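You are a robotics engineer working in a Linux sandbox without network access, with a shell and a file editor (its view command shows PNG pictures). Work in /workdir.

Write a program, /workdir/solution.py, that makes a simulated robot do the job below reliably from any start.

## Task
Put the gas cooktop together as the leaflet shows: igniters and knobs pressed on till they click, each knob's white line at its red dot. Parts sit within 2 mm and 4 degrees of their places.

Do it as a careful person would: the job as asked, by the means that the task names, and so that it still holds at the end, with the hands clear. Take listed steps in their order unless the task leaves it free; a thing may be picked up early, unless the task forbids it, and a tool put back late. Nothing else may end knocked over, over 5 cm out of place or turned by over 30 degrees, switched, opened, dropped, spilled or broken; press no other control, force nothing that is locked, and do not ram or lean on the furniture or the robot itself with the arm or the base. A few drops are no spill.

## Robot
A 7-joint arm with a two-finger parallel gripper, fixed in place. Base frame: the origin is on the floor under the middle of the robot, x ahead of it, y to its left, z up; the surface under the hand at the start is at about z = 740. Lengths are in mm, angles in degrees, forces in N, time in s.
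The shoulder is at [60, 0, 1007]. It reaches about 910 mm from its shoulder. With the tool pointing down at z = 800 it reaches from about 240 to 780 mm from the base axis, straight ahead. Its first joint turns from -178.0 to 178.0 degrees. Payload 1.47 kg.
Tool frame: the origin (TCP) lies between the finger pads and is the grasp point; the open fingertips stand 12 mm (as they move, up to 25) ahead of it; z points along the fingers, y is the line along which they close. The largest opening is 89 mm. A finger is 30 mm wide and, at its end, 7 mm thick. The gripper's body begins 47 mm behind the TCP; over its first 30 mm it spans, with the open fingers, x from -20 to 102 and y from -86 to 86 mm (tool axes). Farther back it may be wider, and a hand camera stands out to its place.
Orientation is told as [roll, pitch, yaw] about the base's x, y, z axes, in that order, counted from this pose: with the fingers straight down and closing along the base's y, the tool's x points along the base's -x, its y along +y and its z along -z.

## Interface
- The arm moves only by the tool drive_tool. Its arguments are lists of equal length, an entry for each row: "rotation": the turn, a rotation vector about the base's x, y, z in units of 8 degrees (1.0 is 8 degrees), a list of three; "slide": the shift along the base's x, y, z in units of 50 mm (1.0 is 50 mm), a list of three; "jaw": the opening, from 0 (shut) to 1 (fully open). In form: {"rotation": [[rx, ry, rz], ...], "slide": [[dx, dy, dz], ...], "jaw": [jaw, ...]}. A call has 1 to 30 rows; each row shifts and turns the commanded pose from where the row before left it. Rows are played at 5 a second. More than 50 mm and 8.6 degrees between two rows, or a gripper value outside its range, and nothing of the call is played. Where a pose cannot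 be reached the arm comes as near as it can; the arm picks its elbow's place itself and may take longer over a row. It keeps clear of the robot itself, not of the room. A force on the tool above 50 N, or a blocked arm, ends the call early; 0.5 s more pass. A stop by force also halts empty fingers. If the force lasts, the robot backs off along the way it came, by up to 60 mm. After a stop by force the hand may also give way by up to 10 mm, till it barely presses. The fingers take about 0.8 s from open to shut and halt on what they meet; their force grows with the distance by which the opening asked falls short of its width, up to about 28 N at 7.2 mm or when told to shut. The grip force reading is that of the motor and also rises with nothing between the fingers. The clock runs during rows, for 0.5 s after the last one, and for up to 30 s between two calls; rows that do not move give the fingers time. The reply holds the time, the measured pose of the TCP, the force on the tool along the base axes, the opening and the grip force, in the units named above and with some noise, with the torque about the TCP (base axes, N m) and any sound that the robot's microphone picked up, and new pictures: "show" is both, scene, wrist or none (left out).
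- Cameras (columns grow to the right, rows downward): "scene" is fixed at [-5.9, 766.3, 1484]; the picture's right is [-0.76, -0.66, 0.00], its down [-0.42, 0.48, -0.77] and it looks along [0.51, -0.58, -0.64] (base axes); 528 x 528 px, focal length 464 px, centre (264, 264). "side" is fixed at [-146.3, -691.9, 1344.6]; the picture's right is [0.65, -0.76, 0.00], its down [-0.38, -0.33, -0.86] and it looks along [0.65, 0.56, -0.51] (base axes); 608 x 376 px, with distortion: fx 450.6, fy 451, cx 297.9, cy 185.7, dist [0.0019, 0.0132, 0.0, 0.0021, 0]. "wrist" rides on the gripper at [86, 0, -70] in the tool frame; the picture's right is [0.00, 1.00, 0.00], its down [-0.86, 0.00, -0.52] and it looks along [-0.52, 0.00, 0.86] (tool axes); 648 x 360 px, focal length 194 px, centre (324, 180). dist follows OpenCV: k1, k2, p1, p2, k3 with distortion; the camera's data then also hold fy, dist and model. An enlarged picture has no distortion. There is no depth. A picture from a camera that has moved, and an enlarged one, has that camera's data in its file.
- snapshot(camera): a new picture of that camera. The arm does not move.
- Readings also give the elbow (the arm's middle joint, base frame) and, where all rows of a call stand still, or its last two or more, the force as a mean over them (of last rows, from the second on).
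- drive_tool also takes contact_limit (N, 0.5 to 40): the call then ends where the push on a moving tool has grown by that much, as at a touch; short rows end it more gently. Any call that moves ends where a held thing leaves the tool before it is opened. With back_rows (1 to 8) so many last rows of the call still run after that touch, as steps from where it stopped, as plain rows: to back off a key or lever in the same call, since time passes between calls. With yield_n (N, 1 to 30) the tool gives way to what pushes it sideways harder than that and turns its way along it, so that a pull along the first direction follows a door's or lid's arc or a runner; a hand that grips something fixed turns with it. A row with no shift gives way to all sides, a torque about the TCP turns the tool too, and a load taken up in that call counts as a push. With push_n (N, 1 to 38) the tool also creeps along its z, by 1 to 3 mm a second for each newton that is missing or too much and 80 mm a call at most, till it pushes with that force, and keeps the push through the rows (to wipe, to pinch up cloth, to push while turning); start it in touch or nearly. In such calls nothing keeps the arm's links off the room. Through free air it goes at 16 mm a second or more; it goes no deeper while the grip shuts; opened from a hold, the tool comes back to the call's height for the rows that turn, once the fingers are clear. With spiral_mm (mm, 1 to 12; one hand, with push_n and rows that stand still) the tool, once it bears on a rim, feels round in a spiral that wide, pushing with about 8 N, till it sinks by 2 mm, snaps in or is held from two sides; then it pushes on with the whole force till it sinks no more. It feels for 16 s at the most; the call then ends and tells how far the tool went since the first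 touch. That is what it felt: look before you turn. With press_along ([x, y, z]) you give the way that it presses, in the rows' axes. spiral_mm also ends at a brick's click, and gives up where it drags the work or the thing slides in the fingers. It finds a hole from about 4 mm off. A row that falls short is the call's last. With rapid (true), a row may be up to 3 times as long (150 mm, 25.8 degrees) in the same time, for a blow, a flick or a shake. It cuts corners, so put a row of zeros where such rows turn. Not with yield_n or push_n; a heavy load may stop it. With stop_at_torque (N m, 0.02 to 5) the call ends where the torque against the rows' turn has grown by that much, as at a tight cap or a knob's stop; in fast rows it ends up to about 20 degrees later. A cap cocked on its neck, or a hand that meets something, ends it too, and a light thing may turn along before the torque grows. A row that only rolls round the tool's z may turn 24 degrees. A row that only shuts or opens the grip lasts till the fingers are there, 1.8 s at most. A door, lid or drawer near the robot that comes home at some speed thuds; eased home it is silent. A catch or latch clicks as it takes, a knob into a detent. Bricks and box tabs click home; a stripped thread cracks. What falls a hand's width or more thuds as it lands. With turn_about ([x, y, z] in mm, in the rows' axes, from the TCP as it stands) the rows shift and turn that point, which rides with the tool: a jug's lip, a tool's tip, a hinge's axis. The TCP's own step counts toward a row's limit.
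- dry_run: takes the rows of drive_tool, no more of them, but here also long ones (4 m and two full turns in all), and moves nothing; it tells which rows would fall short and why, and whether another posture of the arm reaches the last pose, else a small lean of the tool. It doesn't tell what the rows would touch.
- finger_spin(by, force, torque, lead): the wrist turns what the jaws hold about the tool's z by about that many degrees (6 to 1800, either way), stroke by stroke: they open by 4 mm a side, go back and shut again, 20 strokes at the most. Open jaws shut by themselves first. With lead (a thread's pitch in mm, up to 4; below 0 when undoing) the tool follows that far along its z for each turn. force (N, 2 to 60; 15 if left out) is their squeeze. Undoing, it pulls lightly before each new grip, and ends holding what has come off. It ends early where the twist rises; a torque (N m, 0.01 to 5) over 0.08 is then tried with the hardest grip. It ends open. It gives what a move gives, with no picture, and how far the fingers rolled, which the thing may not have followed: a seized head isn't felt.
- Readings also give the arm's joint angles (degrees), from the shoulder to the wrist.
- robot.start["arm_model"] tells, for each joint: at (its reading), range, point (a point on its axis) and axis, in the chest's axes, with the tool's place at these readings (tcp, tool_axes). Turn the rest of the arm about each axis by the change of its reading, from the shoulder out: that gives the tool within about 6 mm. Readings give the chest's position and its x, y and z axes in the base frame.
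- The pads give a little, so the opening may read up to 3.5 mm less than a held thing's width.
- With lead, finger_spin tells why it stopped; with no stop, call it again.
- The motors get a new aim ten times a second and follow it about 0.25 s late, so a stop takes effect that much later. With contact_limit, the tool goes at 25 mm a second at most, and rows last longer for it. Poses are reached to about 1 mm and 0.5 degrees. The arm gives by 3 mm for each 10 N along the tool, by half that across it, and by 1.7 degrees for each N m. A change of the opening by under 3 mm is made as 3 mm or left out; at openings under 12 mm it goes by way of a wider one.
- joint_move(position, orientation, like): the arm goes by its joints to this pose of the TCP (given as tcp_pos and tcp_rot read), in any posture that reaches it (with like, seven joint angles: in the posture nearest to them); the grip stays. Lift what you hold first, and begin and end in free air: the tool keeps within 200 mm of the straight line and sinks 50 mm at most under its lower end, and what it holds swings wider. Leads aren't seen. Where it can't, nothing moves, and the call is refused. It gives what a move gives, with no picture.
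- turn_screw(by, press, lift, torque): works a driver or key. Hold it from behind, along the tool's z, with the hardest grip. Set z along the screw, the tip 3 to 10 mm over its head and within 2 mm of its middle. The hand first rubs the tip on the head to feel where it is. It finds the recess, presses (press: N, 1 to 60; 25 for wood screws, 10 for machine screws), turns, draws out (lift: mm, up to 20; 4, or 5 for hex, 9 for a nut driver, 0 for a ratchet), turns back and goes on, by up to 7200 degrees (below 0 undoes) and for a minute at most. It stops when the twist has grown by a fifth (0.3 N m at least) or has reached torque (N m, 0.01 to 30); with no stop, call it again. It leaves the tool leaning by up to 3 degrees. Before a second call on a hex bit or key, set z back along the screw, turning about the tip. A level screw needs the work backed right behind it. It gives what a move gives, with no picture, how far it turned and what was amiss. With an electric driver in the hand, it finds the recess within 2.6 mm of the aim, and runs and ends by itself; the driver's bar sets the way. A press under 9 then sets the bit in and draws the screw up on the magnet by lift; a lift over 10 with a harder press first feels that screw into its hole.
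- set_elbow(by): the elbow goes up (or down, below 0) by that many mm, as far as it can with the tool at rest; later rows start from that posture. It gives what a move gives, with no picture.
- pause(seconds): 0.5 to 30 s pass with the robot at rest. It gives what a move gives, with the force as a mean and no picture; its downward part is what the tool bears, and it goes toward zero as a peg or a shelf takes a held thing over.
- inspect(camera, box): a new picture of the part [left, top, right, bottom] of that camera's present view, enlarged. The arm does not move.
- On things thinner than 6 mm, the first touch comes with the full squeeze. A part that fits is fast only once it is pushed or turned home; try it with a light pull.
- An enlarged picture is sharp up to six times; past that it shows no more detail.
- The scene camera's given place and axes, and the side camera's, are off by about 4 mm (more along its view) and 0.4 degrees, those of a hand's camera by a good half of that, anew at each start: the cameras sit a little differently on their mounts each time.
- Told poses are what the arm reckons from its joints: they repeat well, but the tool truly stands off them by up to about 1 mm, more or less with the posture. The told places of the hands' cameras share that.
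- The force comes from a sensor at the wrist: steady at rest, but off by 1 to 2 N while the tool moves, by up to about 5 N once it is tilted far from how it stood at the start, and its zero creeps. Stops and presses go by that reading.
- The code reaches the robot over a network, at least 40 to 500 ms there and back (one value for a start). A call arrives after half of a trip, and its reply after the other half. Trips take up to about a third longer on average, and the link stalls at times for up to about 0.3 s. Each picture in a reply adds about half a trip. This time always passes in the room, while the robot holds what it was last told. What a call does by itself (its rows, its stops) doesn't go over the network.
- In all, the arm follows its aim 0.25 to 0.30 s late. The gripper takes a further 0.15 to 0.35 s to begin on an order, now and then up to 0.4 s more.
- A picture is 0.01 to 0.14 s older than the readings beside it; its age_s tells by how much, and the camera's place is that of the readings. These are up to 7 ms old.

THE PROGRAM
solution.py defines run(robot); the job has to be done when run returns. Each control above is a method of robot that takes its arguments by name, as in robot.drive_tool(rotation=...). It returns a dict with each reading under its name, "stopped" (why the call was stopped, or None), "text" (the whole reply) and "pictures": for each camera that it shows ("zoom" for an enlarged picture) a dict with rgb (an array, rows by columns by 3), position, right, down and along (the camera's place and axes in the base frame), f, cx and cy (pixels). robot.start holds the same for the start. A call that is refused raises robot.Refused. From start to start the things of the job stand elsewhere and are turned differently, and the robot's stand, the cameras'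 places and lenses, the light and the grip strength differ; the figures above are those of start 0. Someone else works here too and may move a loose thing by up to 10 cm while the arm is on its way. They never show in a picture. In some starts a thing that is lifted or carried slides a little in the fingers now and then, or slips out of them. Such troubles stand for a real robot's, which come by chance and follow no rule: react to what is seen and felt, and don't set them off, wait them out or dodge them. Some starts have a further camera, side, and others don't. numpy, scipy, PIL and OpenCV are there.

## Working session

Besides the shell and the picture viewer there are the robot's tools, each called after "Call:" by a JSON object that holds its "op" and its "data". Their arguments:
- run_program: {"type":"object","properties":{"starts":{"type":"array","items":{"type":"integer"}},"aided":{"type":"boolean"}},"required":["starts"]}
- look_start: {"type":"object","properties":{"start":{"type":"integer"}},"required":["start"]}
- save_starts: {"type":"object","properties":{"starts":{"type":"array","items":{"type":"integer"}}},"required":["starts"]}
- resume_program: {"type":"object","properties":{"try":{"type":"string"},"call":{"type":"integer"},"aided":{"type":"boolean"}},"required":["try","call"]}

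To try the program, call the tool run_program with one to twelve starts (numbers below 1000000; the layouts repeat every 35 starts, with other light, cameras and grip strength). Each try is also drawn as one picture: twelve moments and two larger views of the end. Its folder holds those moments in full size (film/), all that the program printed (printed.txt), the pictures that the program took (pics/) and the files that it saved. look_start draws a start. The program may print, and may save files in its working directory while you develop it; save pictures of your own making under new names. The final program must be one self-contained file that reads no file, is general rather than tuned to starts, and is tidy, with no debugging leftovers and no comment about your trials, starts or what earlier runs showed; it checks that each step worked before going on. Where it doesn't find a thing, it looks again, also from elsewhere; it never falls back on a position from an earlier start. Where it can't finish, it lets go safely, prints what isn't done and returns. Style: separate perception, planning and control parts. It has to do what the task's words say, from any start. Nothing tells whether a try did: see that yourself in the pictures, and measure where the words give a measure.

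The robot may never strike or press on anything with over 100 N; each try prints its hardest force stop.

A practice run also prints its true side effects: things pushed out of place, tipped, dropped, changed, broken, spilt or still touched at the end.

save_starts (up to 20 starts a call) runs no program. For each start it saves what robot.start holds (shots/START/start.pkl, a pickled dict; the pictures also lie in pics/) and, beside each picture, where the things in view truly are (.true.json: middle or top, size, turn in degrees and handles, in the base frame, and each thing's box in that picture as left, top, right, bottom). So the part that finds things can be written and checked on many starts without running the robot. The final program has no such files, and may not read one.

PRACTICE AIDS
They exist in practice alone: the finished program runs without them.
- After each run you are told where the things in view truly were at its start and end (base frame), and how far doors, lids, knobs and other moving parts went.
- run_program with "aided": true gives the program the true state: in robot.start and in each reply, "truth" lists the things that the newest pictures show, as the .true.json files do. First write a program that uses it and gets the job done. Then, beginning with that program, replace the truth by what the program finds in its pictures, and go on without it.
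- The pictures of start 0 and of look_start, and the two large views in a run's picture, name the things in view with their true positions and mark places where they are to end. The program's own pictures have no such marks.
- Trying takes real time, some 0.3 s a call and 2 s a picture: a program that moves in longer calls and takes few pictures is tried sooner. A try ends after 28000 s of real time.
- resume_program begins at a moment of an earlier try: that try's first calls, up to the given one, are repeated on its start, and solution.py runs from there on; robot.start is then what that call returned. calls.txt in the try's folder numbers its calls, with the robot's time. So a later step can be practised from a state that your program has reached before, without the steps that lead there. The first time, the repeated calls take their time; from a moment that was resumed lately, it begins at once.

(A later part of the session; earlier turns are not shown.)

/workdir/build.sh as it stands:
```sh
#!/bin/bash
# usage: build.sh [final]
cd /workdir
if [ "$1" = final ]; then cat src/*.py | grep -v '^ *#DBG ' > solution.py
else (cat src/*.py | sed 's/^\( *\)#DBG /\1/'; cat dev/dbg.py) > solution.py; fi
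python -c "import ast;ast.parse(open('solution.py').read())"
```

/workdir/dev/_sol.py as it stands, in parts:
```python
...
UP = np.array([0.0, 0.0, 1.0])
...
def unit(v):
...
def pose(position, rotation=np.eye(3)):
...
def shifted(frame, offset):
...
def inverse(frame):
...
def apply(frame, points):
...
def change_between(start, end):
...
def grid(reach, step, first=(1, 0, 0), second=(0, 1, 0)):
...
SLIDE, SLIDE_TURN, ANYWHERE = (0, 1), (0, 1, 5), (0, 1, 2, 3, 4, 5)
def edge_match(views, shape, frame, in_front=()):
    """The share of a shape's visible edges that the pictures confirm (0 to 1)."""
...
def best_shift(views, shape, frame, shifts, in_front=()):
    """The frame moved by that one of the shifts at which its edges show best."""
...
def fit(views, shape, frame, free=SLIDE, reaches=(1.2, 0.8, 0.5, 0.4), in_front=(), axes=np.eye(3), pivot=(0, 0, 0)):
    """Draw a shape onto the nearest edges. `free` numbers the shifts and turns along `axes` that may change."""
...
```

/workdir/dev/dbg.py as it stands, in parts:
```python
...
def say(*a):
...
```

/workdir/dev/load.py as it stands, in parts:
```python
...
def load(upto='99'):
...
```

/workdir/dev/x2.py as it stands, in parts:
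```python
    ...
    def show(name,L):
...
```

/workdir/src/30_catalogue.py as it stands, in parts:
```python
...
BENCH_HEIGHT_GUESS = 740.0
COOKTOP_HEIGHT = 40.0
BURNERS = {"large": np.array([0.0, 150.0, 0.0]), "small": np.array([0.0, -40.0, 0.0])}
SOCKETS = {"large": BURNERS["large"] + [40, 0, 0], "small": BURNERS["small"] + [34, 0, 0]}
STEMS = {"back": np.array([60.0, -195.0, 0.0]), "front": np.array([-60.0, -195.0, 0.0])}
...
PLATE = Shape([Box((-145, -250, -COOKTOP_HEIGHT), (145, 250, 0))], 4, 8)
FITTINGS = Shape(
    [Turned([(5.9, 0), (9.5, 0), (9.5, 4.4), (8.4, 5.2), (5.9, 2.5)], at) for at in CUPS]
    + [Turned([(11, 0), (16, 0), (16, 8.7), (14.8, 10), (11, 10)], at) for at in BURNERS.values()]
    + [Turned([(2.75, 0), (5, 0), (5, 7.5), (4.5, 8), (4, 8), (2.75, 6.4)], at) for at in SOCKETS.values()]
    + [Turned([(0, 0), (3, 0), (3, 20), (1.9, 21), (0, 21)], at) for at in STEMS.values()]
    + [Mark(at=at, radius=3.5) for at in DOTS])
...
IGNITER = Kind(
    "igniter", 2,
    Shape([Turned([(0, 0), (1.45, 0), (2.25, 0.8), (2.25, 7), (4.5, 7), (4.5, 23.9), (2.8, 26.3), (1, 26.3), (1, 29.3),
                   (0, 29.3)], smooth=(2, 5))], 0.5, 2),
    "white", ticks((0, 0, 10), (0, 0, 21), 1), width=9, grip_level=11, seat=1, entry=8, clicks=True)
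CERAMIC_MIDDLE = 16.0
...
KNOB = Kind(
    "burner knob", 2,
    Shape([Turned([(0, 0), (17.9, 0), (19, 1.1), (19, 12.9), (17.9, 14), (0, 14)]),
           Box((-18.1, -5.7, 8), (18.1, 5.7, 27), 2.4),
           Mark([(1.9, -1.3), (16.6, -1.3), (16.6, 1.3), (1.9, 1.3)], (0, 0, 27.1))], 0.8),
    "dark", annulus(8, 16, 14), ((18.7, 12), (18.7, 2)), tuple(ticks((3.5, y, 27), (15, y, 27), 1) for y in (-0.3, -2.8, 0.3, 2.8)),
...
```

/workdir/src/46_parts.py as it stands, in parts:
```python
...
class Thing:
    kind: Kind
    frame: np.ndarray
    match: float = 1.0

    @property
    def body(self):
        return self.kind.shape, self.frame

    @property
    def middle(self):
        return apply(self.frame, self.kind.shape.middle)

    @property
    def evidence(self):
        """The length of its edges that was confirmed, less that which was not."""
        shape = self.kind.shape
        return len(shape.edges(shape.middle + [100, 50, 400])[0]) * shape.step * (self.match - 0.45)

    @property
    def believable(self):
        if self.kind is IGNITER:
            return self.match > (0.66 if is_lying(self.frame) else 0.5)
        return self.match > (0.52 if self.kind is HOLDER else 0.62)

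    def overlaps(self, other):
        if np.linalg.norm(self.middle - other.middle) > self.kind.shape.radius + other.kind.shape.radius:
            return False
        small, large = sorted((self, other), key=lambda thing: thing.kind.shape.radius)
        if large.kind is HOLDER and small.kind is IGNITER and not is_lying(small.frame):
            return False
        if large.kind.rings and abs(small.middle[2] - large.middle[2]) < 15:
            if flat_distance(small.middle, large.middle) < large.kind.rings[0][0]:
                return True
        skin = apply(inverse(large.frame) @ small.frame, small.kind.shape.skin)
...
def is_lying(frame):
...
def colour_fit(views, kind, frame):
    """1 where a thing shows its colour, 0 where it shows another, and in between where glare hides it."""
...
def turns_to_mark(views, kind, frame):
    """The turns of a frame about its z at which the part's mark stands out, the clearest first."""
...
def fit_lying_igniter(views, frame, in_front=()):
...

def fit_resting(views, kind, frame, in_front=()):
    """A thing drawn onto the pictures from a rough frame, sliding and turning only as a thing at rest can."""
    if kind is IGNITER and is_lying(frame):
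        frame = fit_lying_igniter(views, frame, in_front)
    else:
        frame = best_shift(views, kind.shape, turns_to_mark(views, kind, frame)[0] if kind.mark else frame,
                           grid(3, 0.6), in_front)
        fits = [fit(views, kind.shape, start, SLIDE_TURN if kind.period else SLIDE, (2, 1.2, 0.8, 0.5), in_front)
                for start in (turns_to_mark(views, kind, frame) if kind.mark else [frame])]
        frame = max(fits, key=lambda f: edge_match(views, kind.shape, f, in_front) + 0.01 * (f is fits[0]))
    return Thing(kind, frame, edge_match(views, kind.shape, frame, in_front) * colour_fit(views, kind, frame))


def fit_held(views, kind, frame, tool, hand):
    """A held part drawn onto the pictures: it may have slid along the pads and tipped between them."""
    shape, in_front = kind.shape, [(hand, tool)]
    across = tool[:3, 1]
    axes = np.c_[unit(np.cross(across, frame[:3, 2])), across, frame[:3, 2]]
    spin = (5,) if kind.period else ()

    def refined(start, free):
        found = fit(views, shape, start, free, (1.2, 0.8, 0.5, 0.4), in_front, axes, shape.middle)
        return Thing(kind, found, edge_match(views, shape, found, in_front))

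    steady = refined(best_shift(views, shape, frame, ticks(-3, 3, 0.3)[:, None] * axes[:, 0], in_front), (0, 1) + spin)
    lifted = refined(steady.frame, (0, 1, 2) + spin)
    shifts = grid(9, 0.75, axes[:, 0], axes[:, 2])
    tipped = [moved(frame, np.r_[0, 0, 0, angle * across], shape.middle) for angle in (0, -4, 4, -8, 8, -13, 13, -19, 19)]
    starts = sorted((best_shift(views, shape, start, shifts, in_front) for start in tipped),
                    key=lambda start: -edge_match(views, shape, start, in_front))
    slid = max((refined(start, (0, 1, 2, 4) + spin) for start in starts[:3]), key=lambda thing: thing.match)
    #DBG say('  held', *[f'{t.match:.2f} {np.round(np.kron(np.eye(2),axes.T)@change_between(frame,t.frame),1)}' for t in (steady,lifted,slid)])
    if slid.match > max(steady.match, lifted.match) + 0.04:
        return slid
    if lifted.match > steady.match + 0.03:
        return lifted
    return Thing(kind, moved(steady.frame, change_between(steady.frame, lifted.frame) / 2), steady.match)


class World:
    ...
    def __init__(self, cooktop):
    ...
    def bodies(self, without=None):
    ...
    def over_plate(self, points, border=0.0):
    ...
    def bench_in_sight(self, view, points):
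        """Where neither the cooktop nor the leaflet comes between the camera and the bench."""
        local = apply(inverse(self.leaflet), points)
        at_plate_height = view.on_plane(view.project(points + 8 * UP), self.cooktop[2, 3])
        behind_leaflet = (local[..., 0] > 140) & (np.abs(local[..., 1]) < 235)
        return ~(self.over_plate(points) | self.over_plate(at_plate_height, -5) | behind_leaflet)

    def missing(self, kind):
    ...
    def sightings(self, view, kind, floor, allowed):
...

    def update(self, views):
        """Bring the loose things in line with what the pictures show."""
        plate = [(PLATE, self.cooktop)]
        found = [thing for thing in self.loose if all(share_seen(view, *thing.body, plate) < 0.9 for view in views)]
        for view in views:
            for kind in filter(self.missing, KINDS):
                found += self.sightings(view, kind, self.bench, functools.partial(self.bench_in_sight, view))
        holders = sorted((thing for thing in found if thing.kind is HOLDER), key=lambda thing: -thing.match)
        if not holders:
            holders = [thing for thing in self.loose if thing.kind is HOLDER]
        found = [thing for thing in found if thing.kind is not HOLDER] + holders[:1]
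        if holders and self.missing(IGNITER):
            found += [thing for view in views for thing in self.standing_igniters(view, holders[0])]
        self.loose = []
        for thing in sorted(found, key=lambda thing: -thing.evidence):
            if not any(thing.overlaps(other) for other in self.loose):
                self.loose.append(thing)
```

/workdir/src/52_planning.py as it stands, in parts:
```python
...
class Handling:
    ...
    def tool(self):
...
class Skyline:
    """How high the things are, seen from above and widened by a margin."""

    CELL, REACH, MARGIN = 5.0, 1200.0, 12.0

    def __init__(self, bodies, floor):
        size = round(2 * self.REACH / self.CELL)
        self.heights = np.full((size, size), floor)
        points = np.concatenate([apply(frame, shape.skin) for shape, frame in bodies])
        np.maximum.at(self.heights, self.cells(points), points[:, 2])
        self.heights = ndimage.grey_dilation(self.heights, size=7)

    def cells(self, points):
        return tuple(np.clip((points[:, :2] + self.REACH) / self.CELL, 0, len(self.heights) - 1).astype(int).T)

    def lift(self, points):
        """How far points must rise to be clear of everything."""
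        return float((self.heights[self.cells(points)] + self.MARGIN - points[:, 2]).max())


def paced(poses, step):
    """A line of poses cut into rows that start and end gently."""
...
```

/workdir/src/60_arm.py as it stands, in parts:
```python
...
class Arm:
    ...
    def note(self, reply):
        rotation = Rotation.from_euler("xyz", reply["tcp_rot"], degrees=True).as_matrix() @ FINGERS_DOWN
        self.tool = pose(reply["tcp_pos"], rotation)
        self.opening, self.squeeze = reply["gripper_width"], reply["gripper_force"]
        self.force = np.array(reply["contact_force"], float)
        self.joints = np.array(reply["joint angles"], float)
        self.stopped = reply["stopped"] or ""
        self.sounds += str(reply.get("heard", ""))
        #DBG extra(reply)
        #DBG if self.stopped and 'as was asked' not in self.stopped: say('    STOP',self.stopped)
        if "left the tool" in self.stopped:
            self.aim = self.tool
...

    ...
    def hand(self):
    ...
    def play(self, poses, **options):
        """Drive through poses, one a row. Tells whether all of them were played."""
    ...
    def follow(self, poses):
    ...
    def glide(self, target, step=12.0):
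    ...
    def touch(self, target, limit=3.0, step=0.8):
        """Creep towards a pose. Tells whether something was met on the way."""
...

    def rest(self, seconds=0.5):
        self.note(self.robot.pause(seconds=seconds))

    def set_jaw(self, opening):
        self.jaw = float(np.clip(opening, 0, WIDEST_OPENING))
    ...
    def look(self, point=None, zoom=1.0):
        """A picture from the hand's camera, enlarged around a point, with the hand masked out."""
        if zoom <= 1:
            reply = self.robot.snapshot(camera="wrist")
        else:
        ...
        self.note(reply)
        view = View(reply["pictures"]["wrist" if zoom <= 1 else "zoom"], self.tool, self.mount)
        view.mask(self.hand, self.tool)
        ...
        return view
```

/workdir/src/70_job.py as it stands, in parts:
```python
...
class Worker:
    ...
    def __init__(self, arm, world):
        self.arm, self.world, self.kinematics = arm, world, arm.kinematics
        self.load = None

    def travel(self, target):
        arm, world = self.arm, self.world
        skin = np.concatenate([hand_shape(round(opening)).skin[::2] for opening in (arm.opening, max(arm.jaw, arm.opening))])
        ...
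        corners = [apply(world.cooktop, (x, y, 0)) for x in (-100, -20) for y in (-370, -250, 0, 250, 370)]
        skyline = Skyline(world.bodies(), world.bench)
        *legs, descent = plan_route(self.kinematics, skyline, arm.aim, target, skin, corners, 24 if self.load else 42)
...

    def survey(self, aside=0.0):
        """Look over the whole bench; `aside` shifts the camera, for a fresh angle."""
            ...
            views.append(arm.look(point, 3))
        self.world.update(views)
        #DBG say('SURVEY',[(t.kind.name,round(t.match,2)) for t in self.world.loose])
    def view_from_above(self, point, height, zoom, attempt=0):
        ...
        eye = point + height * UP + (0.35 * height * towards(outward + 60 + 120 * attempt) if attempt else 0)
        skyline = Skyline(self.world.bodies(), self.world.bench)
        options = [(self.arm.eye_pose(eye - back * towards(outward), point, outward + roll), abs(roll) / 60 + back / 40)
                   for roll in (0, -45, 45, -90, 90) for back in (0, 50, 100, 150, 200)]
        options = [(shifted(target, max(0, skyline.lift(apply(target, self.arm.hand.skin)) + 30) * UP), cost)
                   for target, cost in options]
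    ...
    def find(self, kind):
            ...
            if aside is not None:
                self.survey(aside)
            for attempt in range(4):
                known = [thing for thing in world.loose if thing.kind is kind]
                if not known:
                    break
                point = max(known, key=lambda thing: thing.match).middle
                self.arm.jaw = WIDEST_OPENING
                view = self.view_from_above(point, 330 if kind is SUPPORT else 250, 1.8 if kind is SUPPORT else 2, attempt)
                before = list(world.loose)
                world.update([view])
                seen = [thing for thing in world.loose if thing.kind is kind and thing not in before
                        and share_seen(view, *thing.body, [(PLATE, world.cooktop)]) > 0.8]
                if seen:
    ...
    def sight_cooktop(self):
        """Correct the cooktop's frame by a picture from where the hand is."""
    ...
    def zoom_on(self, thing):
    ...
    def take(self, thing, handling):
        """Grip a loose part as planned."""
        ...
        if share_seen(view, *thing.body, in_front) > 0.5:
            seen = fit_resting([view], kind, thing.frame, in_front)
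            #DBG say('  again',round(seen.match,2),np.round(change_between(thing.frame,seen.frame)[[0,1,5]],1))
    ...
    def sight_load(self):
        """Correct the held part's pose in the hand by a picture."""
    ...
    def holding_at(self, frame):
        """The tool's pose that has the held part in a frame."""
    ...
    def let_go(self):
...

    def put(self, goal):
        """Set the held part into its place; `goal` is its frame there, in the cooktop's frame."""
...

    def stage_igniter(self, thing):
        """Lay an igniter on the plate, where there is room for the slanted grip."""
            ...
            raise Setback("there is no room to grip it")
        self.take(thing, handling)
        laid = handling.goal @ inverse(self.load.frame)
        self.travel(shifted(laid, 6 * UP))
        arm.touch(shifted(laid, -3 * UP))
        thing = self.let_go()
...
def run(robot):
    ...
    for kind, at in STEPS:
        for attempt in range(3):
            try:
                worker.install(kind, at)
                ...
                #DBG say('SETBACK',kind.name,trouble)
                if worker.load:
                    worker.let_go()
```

```bash
cd /workdir; python - <<'E'
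p='src/46_parts.py'; s=open(p).read()
a=s.index('def fit_resting'); b=s.index('def fit_held')
s=s[:a]+'''def fit_resting(views, kind, frame, in_front=(), turn_known=False):
    """A thing drawn onto the pictures from a rough frame, sliding and turning only as a thing at rest can."""
    if kind is IGNITER and is_lying(frame):
        frame = fit_lying_igniter(views, frame, in_front)
    else:
        if kind.mark and not turn_known:
            frame = turns_to_mark(views, kind, frame)[0]
        frame = best_shift(views, kind.shape, frame, grid(3, 0.6), in_front)
        starts = turns_to_mark(views, kind, frame) if kind.mark else []
        fits = [fit(views, kind.shape, start, SLIDE_TURN if kind.period else SLIDE, (2, 1.2, 0.8, 0.5), in_front)
                for start in ([frame] if turn_known or not starts else []) + starts]
        frame = max(fits, key=lambda f: edge_match(views, kind.shape, f, in_front) + 0.015 * (f is fits[0]))
    return Thing(kind, frame, edge_match(views, kind.shape, frame, in_front) * colour_fit(views, kind, frame))


'''+s[b:]
s=s.replace("    spin = (5,) if kind.period else ()\n","    spin = (5,) if kind.period else (3,) if kind is IGNITER else ()\n")
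s=s.replace('''        return ~(self.over_plate(points) | self.over_plate(at_plate_height, -5) | behind_leaflet)
''','''        off_the_front = local[..., 0] < -BENCH_FRONT
        return ~(self.over_plate(points) | self.over_plate(at_plate_height, -5) | behind_leaflet | off_the_front)
''')
s=s.replace('''                found += self.sightings(view, kind, self.bench, functools.partial(self.bench_in_sight, view))
''','''                found += self.sightings(view, kind, self.bench, functools.partial(self.bench_in_sight, view))
                if kind is dropped:
                    found += [thing for thing in self.sightings(view, kind, self.cooktop[2, 3], self.over_plate)
                              if not any(thing.overlaps(other) for other in self.fitted)]
''')
s=s.replace('''    def update(self, views):
        """Bring the loose things in line with what the pictures show."""
''','''    def update(self, views, dropped=None):
        """Bring the loose things in line with the pictures; a `dropped` kind is also sought on the plate."""
''')
open(p,'w').write(s)
p='src/30_catalogue.py'; s=open(p).read()
s=s.replace("COOKTOP_HEIGHT = 40.0\n","COOKTOP_HEIGHT = 40.0\nBENCH_FRONT = 262.0\n")
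s=s.replace("seat=1, entry=8","seat=0, entry=8")
open(p,'w').write(s)

p='src/70_job.py'; s=open(p).read()
s=s.replace("seen = fit_resting([view], kind, thing.frame, in_front)","seen = fit_resting([view], kind, thing.frame, in_front, turn_known=True)")
s=s.replace('''        self.load = None

    def travel''','''        self.load = None
        self.last_seen = {}

    def travel''')
s=s.replace('''                known = [thing for thing in world.loose if thing.kind is kind]
                if not known:
                    break
                point = max(known, key=lambda thing: thing.match).middle
''','''                known = [thing for thing in world.loose if thing.kind is kind]
                if kind in self.last_seen and attempt < 2:
                    point = self.last_seen[kind]
                elif known:
                    point = max(known, key=lambda thing: thing.match).middle
                else:
                    break
''')
s=s.replace("                world.update([view])\n","                world.update([view], kind if kind in self.last_seen else None)\n")
s=s.replace("self.world.update(views)","self.world.update(views, dropped)").replace("def survey(self, aside=0.0):","def survey(self, aside=0.0, dropped=None):").replace("self.survey(aside)","self.survey(aside, kind)")
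s=s.replace("[(PLATE, world.cooktop)]) > 0.8]","[(PLATE, world.cooktop)]) > 0.85]")
a=s.index('    def put(self'); b=s.index('    def stage_igniter')
s=s[:a]+'''    def lower(self, goal):
        """Aim the held part at its place and lower it till it rests. Gives the tool's pose at which it is seated."""
        arm, world, kind = self.arm, self.world, self.load.kind
        self.sight_cooktop()
        self.sight_load()
        seated = self.holding_at(world.cooktop @ goal)
        gap = kind.entry - kind.seat
        arm.follow(paced([arm.aim, shifted(seated, (gap + 7) * UP), shifted(seated, (gap + 2.5) * UP)], 3))
        lag = (arm.aim - arm.tool)[:3, 3] * [1, 1, 0]
        if np.linalg.norm(lag) > 0.6:
            arm.play([shifted(arm.aim, 0.7 * lag - 0.5 * UP)])
        #DBG say('  lag',lag[:2],(arm.tool-seated)[:2,3])
        met = arm.touch(shifted(arm.aim, (seated[2, 3] - 4 - arm.aim[2, 3]) * UP), 4, 1)
        #DBG say('  put',met,np.round(change_between(seated,arm.tool),1),arm.force)
        return seated

    def put(self, goal):
        """Set the held part into its place; `goal` is its frame there, in the cooktop's frame."""
        arm, world, kind = self.arm, self.world, self.load.kind
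        hover = (kind.entry - kind.seat + 7) * UP
        self.travel(shifted(world.cooktop @ goal @ inverse(self.load.frame), hover))
        for attempt in range(3):
            arm.sounds = ""
            seated = self.lower(goal)
            if arm.tool[2, 3] - seated[2, 3] > (4 if kind.clicks else 1.8):
                arm.press(6, 25)
                #DBG say('  nudged',np.round(change_between(seated,arm.tool),1),arm.force)
            if arm.tool[2, 3] - seated[2, 3] < (6 if kind is KNOB else 4 if kind.clicks else 1.8):
                break
            arm.glide(shifted(seated, hover), 5)
        if kind.clicks:
            arm.press(46, arm.tool[2, 3] - seated[2, 3] + 3)
            #DBG say('  pressed',np.round(change_between(seated,arm.tool),1),arm.force,arm.sounds)
        arm.relax()
        thing = self.let_go()
        thing.frame = world.cooktop @ goal
        world.fitted.append(thing)
        view = self.zoom_on(thing)
        seen = fit_resting([view], kind, thing.frame, [t.body for t in world.fitted[:-1]] + [(FITTINGS, world.cooktop)], True)
        #DBG say('  check',round(seen.match,2),np.round(change_between(thing.frame,seen.frame)[[0,1,5]],1))

'''+s[b:]
s=s.replace('''        self.take(thing, handling)
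        self.put(goal)
''','''        self.take(thing, handling)
        self.put(goal)
        self.last_seen.pop(kind, None)
''')
s=s.replace('''                if worker.load:
                    worker.let_go()
''','''                if isinstance(trouble, Slipped):
                    point = apply(arm.tool @ worker.load.frame, kind.shape.middle)
                    point[2] = world.cooktop[2, 3] if world.over_plate(point) else world.bench
                    #DBG say('  fell at',apply(inverse(world.cooktop),apply(arm.tool @ worker.load.frame,(0,0,0))),arm.sounds)
                    worker.last_seen[kind], worker.load = point, None
                elif worker.load:
                    worker.let_go()
''')
s=s.replace("        for attempt in range(3):\n            try:","        for attempt in range(4):\n            try:")
open(p,'w').write(s)

p='src/60_arm.py'; s=open(p).read()
s=s.replace('''    def rest(self''','''    @property
    def clicked(self):
        return "snap" in self.sounds or "click" in self.sounds

    def press(self, force, depth):
        """Push straight down, giving way sideways, till it clicks, bears that force or has sunk that deep."""
        floor = self.tool[2, 3] - depth
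        for _ in range(25):
            if self.clicked or self.force[2] > force - 1 or self.tool[2, 3] < floor:
                return
            sideways = self.force * [1, 1, 0]
            step = unit(sideways) * np.clip(0.25 * (np.linalg.norm(sideways) - 1), 0, 1)
            step -= np.clip(0.35 * (force - self.force[2]), 0.8, 3) * UP
            self.follow([shifted(self.aim, step / 2), shifted(self.aim, step)])
            #DBG say('   push',np.round(self.tool[:3,3],1),round(self.aim[2,3]-self.tool[2,3],1),self.force,self.sounds)

    def relax(self):
        """Take back the push, so that the hand stays where it is when it lets go."""
        if self.tool[2, 3] - self.aim[2, 3] > 1.5:
            self.glide(pose(self.tool[:3, 3] - 0.7 * UP, self.aim[:3, :3]), 4)

    def rest(self''')
open(p,'w').write(s)
p='src/52_planning.py'; s=open(p).read()
s=s.replace("    CELL, REACH, MARGIN = 5.0, 1200.0, 12.0\n\n    def __init__(self, bodies, floor):\n","    CELL, REACH = 5.0, 1200.0\n\n    def __init__(self, bodies, floor, margin):\n")
s=s.replace("self.heights = ndimage.grey_dilation(self.heights, size=7)","self.heights = ndimage.grey_dilation(self.heights, size=7) + margin").replace(" + self.MARGIN - points"," - points")
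open(p,'w').write(s)
p='src/70_job.py'; s=open(p).read()
s=s.replace("skyline = Skyline(world.bodies(), world.bench)","skyline = Skyline(world.bodies(), world.bench + 15, 12 if self.load else 25)")
s=s.replace("skyline = Skyline(self.world.bodies(), self.world.bench)","skyline = Skyline(self.world.bodies(), self.world.bench, 40)").replace("self.arm.hand.skin)) + 30) * UP)","self.arm.hand.skin))) * UP)")
open(p,'w').write(s)
E
./build.sh
```

```text
(no output)
```

Call:
{"op": "run_program", "data": {"starts": [0,4]}}

```text
start 0: the program crashed; ended at 5 s after 2 calls; force stops 0; side effects: none; picture: runs/014_start0/film.png
truly, at the start (base frame, mm): large burner base middle [473.0, 380.0, 749.0], turned -119.0 degrees; large burner crown middle [464.0, 528.0, 749.0], turned -164.0 degrees; large burner cap middle [361.0, 513.0, 747.0], turned -141.0 degrees; pan support middle [701.0, 439.0, 766.0], turned -6.0 degrees; knob seal middle [388.0, -149.0, 744.0], turned 103.0 degrees; knob collar middle [380.0, 6.0, 745.0], turned 168.0 degrees; small burner base middle [483.0, -366.0, 749.0], turned 165.0 degrees; small burner crown middle [596.0, -382.0, 749.0], turned -91.0 degrees; small burner cap middle [382.0, -449.0, 747.0], turned 179.0 degrees; pan support middle [783.0, -391.0, 766.0], turned -47.0 degrees; knob seal middle [392.0, 196.0, 744.0], turned -81.0 degrees; knob collar middle [369.0, -253.0, 745.0], turned 128.0 degrees; igniter middle [331.0, 174.0, 744.0], turned -79.0 degrees; burner knob middle [353.0, 377.0, 753.0], turned 28.0 degrees; igniter middle [396.0, 107.0, 744.0], turned 97.0 degrees; burner knob middle [386.0, 266.0, 753.0], turned 172.0 degrees
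truly, at the end (base frame, mm): large burner base middle [473.0, 380.0, 749.0], turned -119.0 degrees; large burner crown middle [464.0, 528.0, 749.0], turned -164.0 degrees; large burner cap middle [361.0, 513.0, 747.0], turned -141.0 degrees; pan support middle [701.0, 439.0, 766.0], turned -6.0 degrees; knob seal middle [388.0, -149.0, 744.0], turned 103.0 degrees; knob collar middle [380.0, 6.0, 745.0], turned 168.0 degrees; small burner base middle [483.0, -366.0, 749.0], turned 165.0 degrees; small burner crown middle [596.0, -382.0, 749.0], turned -91.0 degrees; small burner cap middle [382.0, -449.0, 747.0], turned 179.0 degrees; pan support middle [783.0, -391.0, 766.0], turned -47.0 degrees; knob seal middle [392.0, 196.0, 744.0], turned -81.0 degrees; knob collar middle [369.0, -253.0, 745.0], turned 128.0 degrees; igniter middle [331.0, 174.0, 744.0], turned -79.0 degrees; burner knob middle [353.0, 377.0, 753.0], turned 28.0 degrees; burner knob middle [386.0, 266.0, 753.0], turned 172.0 degrees
Traceback (most recent call last):
  File "solution.py", line 1697, in run
    _run(Counted(robot))
    ~~~~^^^^^^^^^^^^^^^^
  File "solution.py", line 1647, in run
    world = World(measure_cooktop(arm, locate_cooktop(arm)))
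                                       ~~~~~~~~~~~~~~^^^^^
  File "solution.py", line 1382, in locate_cooktop
    views.append(arm.look(point, 2))
                 ~~~~~~~~^^^^^^^^^^
  File "solution.py", line 1361, in look
    self.note(reply)
    ~~~~~~~~~^^^^^^^
  File "solution.py", line 1248, in note
    rotation = Rotation.from_euler("xyz", reply["tcp_rot"], degrees=True).as_matrix() @ FINGERS_DOWN
                                          ~~~~~^^^^^^^^^^^
KeyError: 'tcp_rot'

start 4: the program crashed; ended at 3 s after 2 calls; force stops 0; side effects: none; picture: runs/014_start4/film.png
truly, at the start (base frame, mm): large burner base middle [75.0, 602.0, 749.0], turned -57.0 degrees; large burner crown middle [-101.0, 642.0, 749.0], turned 93.0 degrees; large burner cap middle [-28.0, 542.0, 747.0], turned 66.0 degrees; pan support middle [177.0, 798.0, 766.0], turned 82.0 degrees; knob seal middle [290.0, 210.0, 744.0], turned -45.0 degrees; knob collar middle [349.0, 179.0, 745.0], turned -75.0 degrees; small burner base middle [483.0, 82.0, 749.0], turned -121.0 degrees; small burner crown middle [529.0, -50.0, 749.0], turned 156.0 degrees; small burner cap middle [592.0, 148.0, 747.0], turned 143.0 degrees; pan support middle [780.0, 329.0, 766.0], turned 50.0 degrees; knob seal middle [245.0, 316.0, 744.0], turned -46.0 degrees; knob collar middle [601.0, -9.0, 745.0], turned 161.0 degrees; igniter middle [125.0, 351.0, 744.0], turned 102.0 degrees; burner knob middle [43.0, 475.0, 753.0], turned -58.0 degrees; igniter middle [234.0, 276.0, 744.0], turned -64.0 degrees; burner knob middle [70.0, 409.0, 753.0], turned 95.0 degrees
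truly, at the end (base frame, mm): large burner base middle [75.0, 602.0, 749.0], turned -57.0 degrees; large burner crown middle [-101.0, 642.0, 749.0], turned 93.0 degrees; large burner cap middle [-28.0, 542.0, 747.0], turned 66.0 degrees; pan support middle [177.0, 798.0, 766.0], turned 82.0 degrees; knob seal middle [290.0, 210.0, 744.0], turned -45.0 degrees; knob collar middle [349.0, 179.0, 745.0], turned -75.0 degrees; small burner base middle [483.0, 82.0, 749.0], turned -121.0 degrees; small burner crown middle [529.0, -50.0, 749.0], turned 156.0 degrees; small burner cap middle [592.0, 148.0, 747.0], turned 143.0 degrees; pan support middle [780.0, 329.0, 766.0], turned 50.0 degrees; knob seal middle [245.0, 316.0, 744.0], turned -46.0 degrees; knob collar middle [601.0, -9.0, 745.0], turned 161.0 degrees; igniter middle [125.0, 351.0, 744.0], turned 102.0 degrees; burner knob middle [43.0, 475.0, 753.0], turned -58.0 degrees; igniter middle [234.0, 276.0, 744.0], turned -64.0 degrees; burner knob middle [70.0, 409.0, 753.0], turned 95.0 degrees
Traceback (most recent call last):
  File "solution.py", line 1697, in run
    _run(Counted(robot))
    ~~~~^^^^^^^^^^^^^^^^
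  File "solution.py", line 1647, in run
    world = World(measure_cooktop(arm, locate_cooktop(arm)))
                                       ~~~~~~~~~~~~~~^^^^^
  File "solution.py", line 1382, in locate_cooktop
    views.append(arm.look(point, 2))
                 ~~~~~~~~^^^^^^^^^^
  File "solution.py", line 1361, in look
    self.note(reply)
    ~~~~~~~~~^^^^^^^
  File "solution.py", line 1248, in note
    rotation = Rotation.from_euler("xyz", reply["tcp_rot"], degrees=True).as_matrix() @ FINGERS_DOWN
                                          ~~~~~^^^^^^^^^^^
KeyError: 'tcp_rot'
```

```bash
cd /workdir; python - <<'E'
p='src/60_arm.py'; s=open(p).read()
s=s.replace("        self.note(reply)\n        view = View","        view = View")
s=s.replace('''        if zoom <= 1:
            reply = self''','''        if not self.rested:
            self.rest()
        if zoom <= 1:
            reply = self''')
s=s.replace('''        self.stopped = reply["stopped"] or ""
''','''        self.stopped, self.rested = reply["stopped"] or "", False
''')
s=s.replace('''        self.note(self.robot.pause(seconds=seconds))
''','''        self.note(self.robot.pause(seconds=seconds))
        self.rested = True
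''')
open(p,'w').write(s)
E
./build.sh
```

```text
(no output)
```

Call:
{"op": "run_program", "data": {"starts": [0,4]}}

```text
start 0: the program ran to its end; ended at 1893 s after 854 calls; force stops 0; side effects: none; picture: runs/015_start0/film.png
truly, at the start (base frame, mm): large burner base middle [473.0, 380.0, 749.0], turned -119.0 degrees; large burner crown middle [464.0, 528.0, 749.0], turned -164.0 degrees; large burner cap middle [361.0, 513.0, 747.0], turned -141.0 degrees; pan support middle [701.0, 439.0, 766.0], turned -6.0 degrees; knob seal middle [388.0, -149.0, 744.0], turned 103.0 degrees; knob collar middle [380.0, 6.0, 745.0], turned 168.0 degrees; small burner base middle [483.0, -366.0, 749.0], turned 165.0 degrees; small burner crown middle [596.0, -382.0, 749.0], turned -91.0 degrees; small burner cap middle [382.0, -449.0, 747.0], turned 179.0 degrees; pan support middle [783.0, -391.0, 766.0], turned -47.0 degrees; knob seal middle [392.0, 196.0, 744.0], turned -81.0 degrees; knob collar middle [369.0, -253.0, 745.0], turned 128.0 degrees; igniter middle [331.0, 174.0, 744.0], turned -79.0 degrees; burner knob middle [353.0, 377.0, 753.0], turned 28.0 degrees; igniter middle [396.0, 107.0, 744.0], turned 97.0 degrees; burner knob middle [386.0, 266.0, 753.0], turned 172.0 degrees
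truly, at the end (base frame, mm): large burner base middle [571.0, 192.0, 788.0], turned -90.0 degrees; large burner crown middle [571.0, 192.0, 799.0], turned 166.0 degrees; large burner cap middle [571.0, 192.0, 809.0], turned 179.0 degrees; pan support middle [571.0, 192.0, 805.0], turned 90.0 degrees; knob seal middle [630.0, -153.0, 783.0], turned 100.0 degrees; knob collar middle [631.0, -153.0, 784.0], turned 149.0 degrees; small burner base middle [571.0, 2.0, 788.0], turned -90.0 degrees; small burner crown middle [571.0, 2.0, 799.0], turned -51.0 degrees; small burner cap middle [571.0, 2.0, 809.0], turned -131.0 degrees; pan support middle [571.0, 2.0, 805.0], turned 90.0 degrees; knob seal middle [511.0, -153.0, 783.0], turned -100.0 degrees; knob collar middle [511.0, -154.0, 784.0], turned -170.0 degrees; igniter middle [610.0, 192.0, 795.0], turned 105.0 degrees; burner knob middle [630.0, -153.0, 802.0], turned -90.0 degrees; igniter middle [505.0, 95.0, 784.0], turned 179.0 degrees; burner knob middle [510.0, -153.0, 802.0], turned -90.0 degrees
igniter there is no room to grip it
igniter there is no room to grip it
igniter it is not to be seen
igniter it is not to be seen
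igniter it is not to be seen
igniter it is not to be seen
knob collar the fingers met something on the way down
pan support the arm did not get where it was sent

start 4: the program crashed; ended at 1513 s after 842 calls; force stops 0; side effects: none; picture: runs/015_start4/film.png
truly, at the start (base frame, mm): large burner base middle [75.0, 602.0, 749.0], turned -57.0 degrees; large burner crown middle [-101.0, 642.0, 749.0], turned 93.0 degrees; large burner cap middle [-28.0, 542.0, 747.0], turned 66.0 degrees; pan support middle [177.0, 798.0, 766.0], turned 82.0 degrees; knob seal middle [290.0, 210.0, 744.0], turned -45.0 degrees; knob collar middle [349.0, 179.0, 745.0], turned -75.0 degrees; small burner base middle [483.0, 82.0, 749.0], turned -121.0 degrees; small burner crown middle [529.0, -50.0, 749.0], turned 156.0 degrees; small burner cap middle [592.0, 148.0, 747.0], turned 143.0 degrees; pan support middle [780.0, 329.0, 766.0], turned 50.0 degrees; knob seal middle [245.0, 316.0, 744.0], turned -46.0 degrees; knob collar middle [601.0, -9.0, 745.0], turned 161.0 degrees; igniter middle [125.0, 351.0, 744.0], turned 102.0 degrees; burner knob middle [43.0, 475.0, 753.0], turned -58.0 degrees; igniter middle [234.0, 276.0, 744.0], turned -64.0 degrees; burner knob middle [70.0, 409.0, 753.0], turned 95.0 degrees
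truly, at the end (base frame, mm): large burner base middle [267.0, 538.0, 792.0], turned -44.0 degrees; large burner crown middle [267.0, 537.0, 804.0], turned 61.0 degrees; large burner cap middle [266.0, 536.0, 813.0], turned 31.0 degrees; pan support middle [268.0, 540.0, 805.0], turned 45.0 degrees; knob seal middle [571.0, 357.0, 783.0], turned -38.0 degrees; knob collar middle [349.0, 179.0, 745.0], turned -75.0 degrees; small burner base middle [403.0, 405.0, 788.0], turned -45.0 degrees; small burner crown middle [403.0, 405.0, 799.0], turned -149.0 degrees; small burner cap middle [403.0, 405.0, 809.0], turned 168.0 degrees; pan support middle [749.0, 295.0, 766.0], turned 75.0 degrees; knob seal middle [469.0, 252.0, 783.0], turned -50.0 degrees; knob collar middle [556.0, 336.0, 789.0], turned -168.0 degrees; igniter middle [279.0, 588.0, 783.0], turned -149.0 degrees; burner knob middle [469.0, 253.0, 802.0], turned -45.0 degrees; igniter middle [316.0, 300.0, 745.0], turned -120.0 degrees; burner knob middle [70.0, 409.0, 753.0], turned 95.0 degrees
igniter it has been moved
igniter it is not to be seen
igniter it is not to be seen
igniter it is not to be seen
knob collar the arm did not get where it was sent
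knob collar the arm did not get where it was sent
knob collar the arm did not get where it was sent
knob collar the arm did not get where it was sent
knob collar the arm did not get where it was sent
knob collar the arm did not get where it was sent
knob collar the arm did not get where it was sent
knob collar the arm did not get where it was sent
burner knob the arm did not get where it was sent
burner knob the arm did not get where it was sent
burner knob the arm did not get where it was sent
burner knob the arm did not get where it was sent
pan support the arm did not get where it was sent
pan support the arm did not get where it was sent
pan support the arm did not get where it was sent
pan support the arm did not get where it was sent
Traceback (most recent call last):
  File "solution.py", line 1655, in run
    worker.install(kind, at)
    ~~~~~~~~~~~~~~^^^^^^^^^^
  File "solution.py", line 1637, in install
    self.put(goal)
    ~~~~~~~~^^^^^^
  File "solution.py", line 1582, in put
    self.travel(shifted(world.cooktop @ goal @ inverse(self.load.frame), hover))
    ~~~~~~~~~~~^^^^^^^^^^^^^^^^^^^^^^^^^^^^^^^^^^^^^^^^^^^^^^^^^^^^^^^^^^^^^^^^^
  File "solution.py", line 1431, in travel
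    arm.follow(leg)
    ~~~~~~~~~~^^^^^
  File "solution.py", line 1286, in follow
    raise Setback("the arm did not get where it was sent")
<run_path>.Setback: the arm did not get where it was sent

During handling of the above exception, another exception occurred:

Traceback (most recent call last):
  File "solution.py", line 1699, in run
    _run(Counted(robot))
    ~~~~^^^^^^^^^^^^^^^^
  File "solution.py", line 1666, in run
    worker.let_go()
    ~~~~~~~~~~~~~^^
  File "solution.py", line 1559, in let_go
    arm.glide(shifted(arm.aim, 55 * UP))
    ~~~~~~~~~^^^^^^^^^^^^^^^^^^^^^^^^^^^
  File "solution.py", line 1289, in glide
    self.follow(paced([self.aim, target], step))
    ~~~~~~~~~~~^^^^^^^^^^^^^^^^^^^^^^^^^^^^^^^^^
  File "solution.py", line 1286, in follow
    raise Setback("the arm did not get where it was sent")
<run_path>.Setback: the arm did not get where it was sent
```

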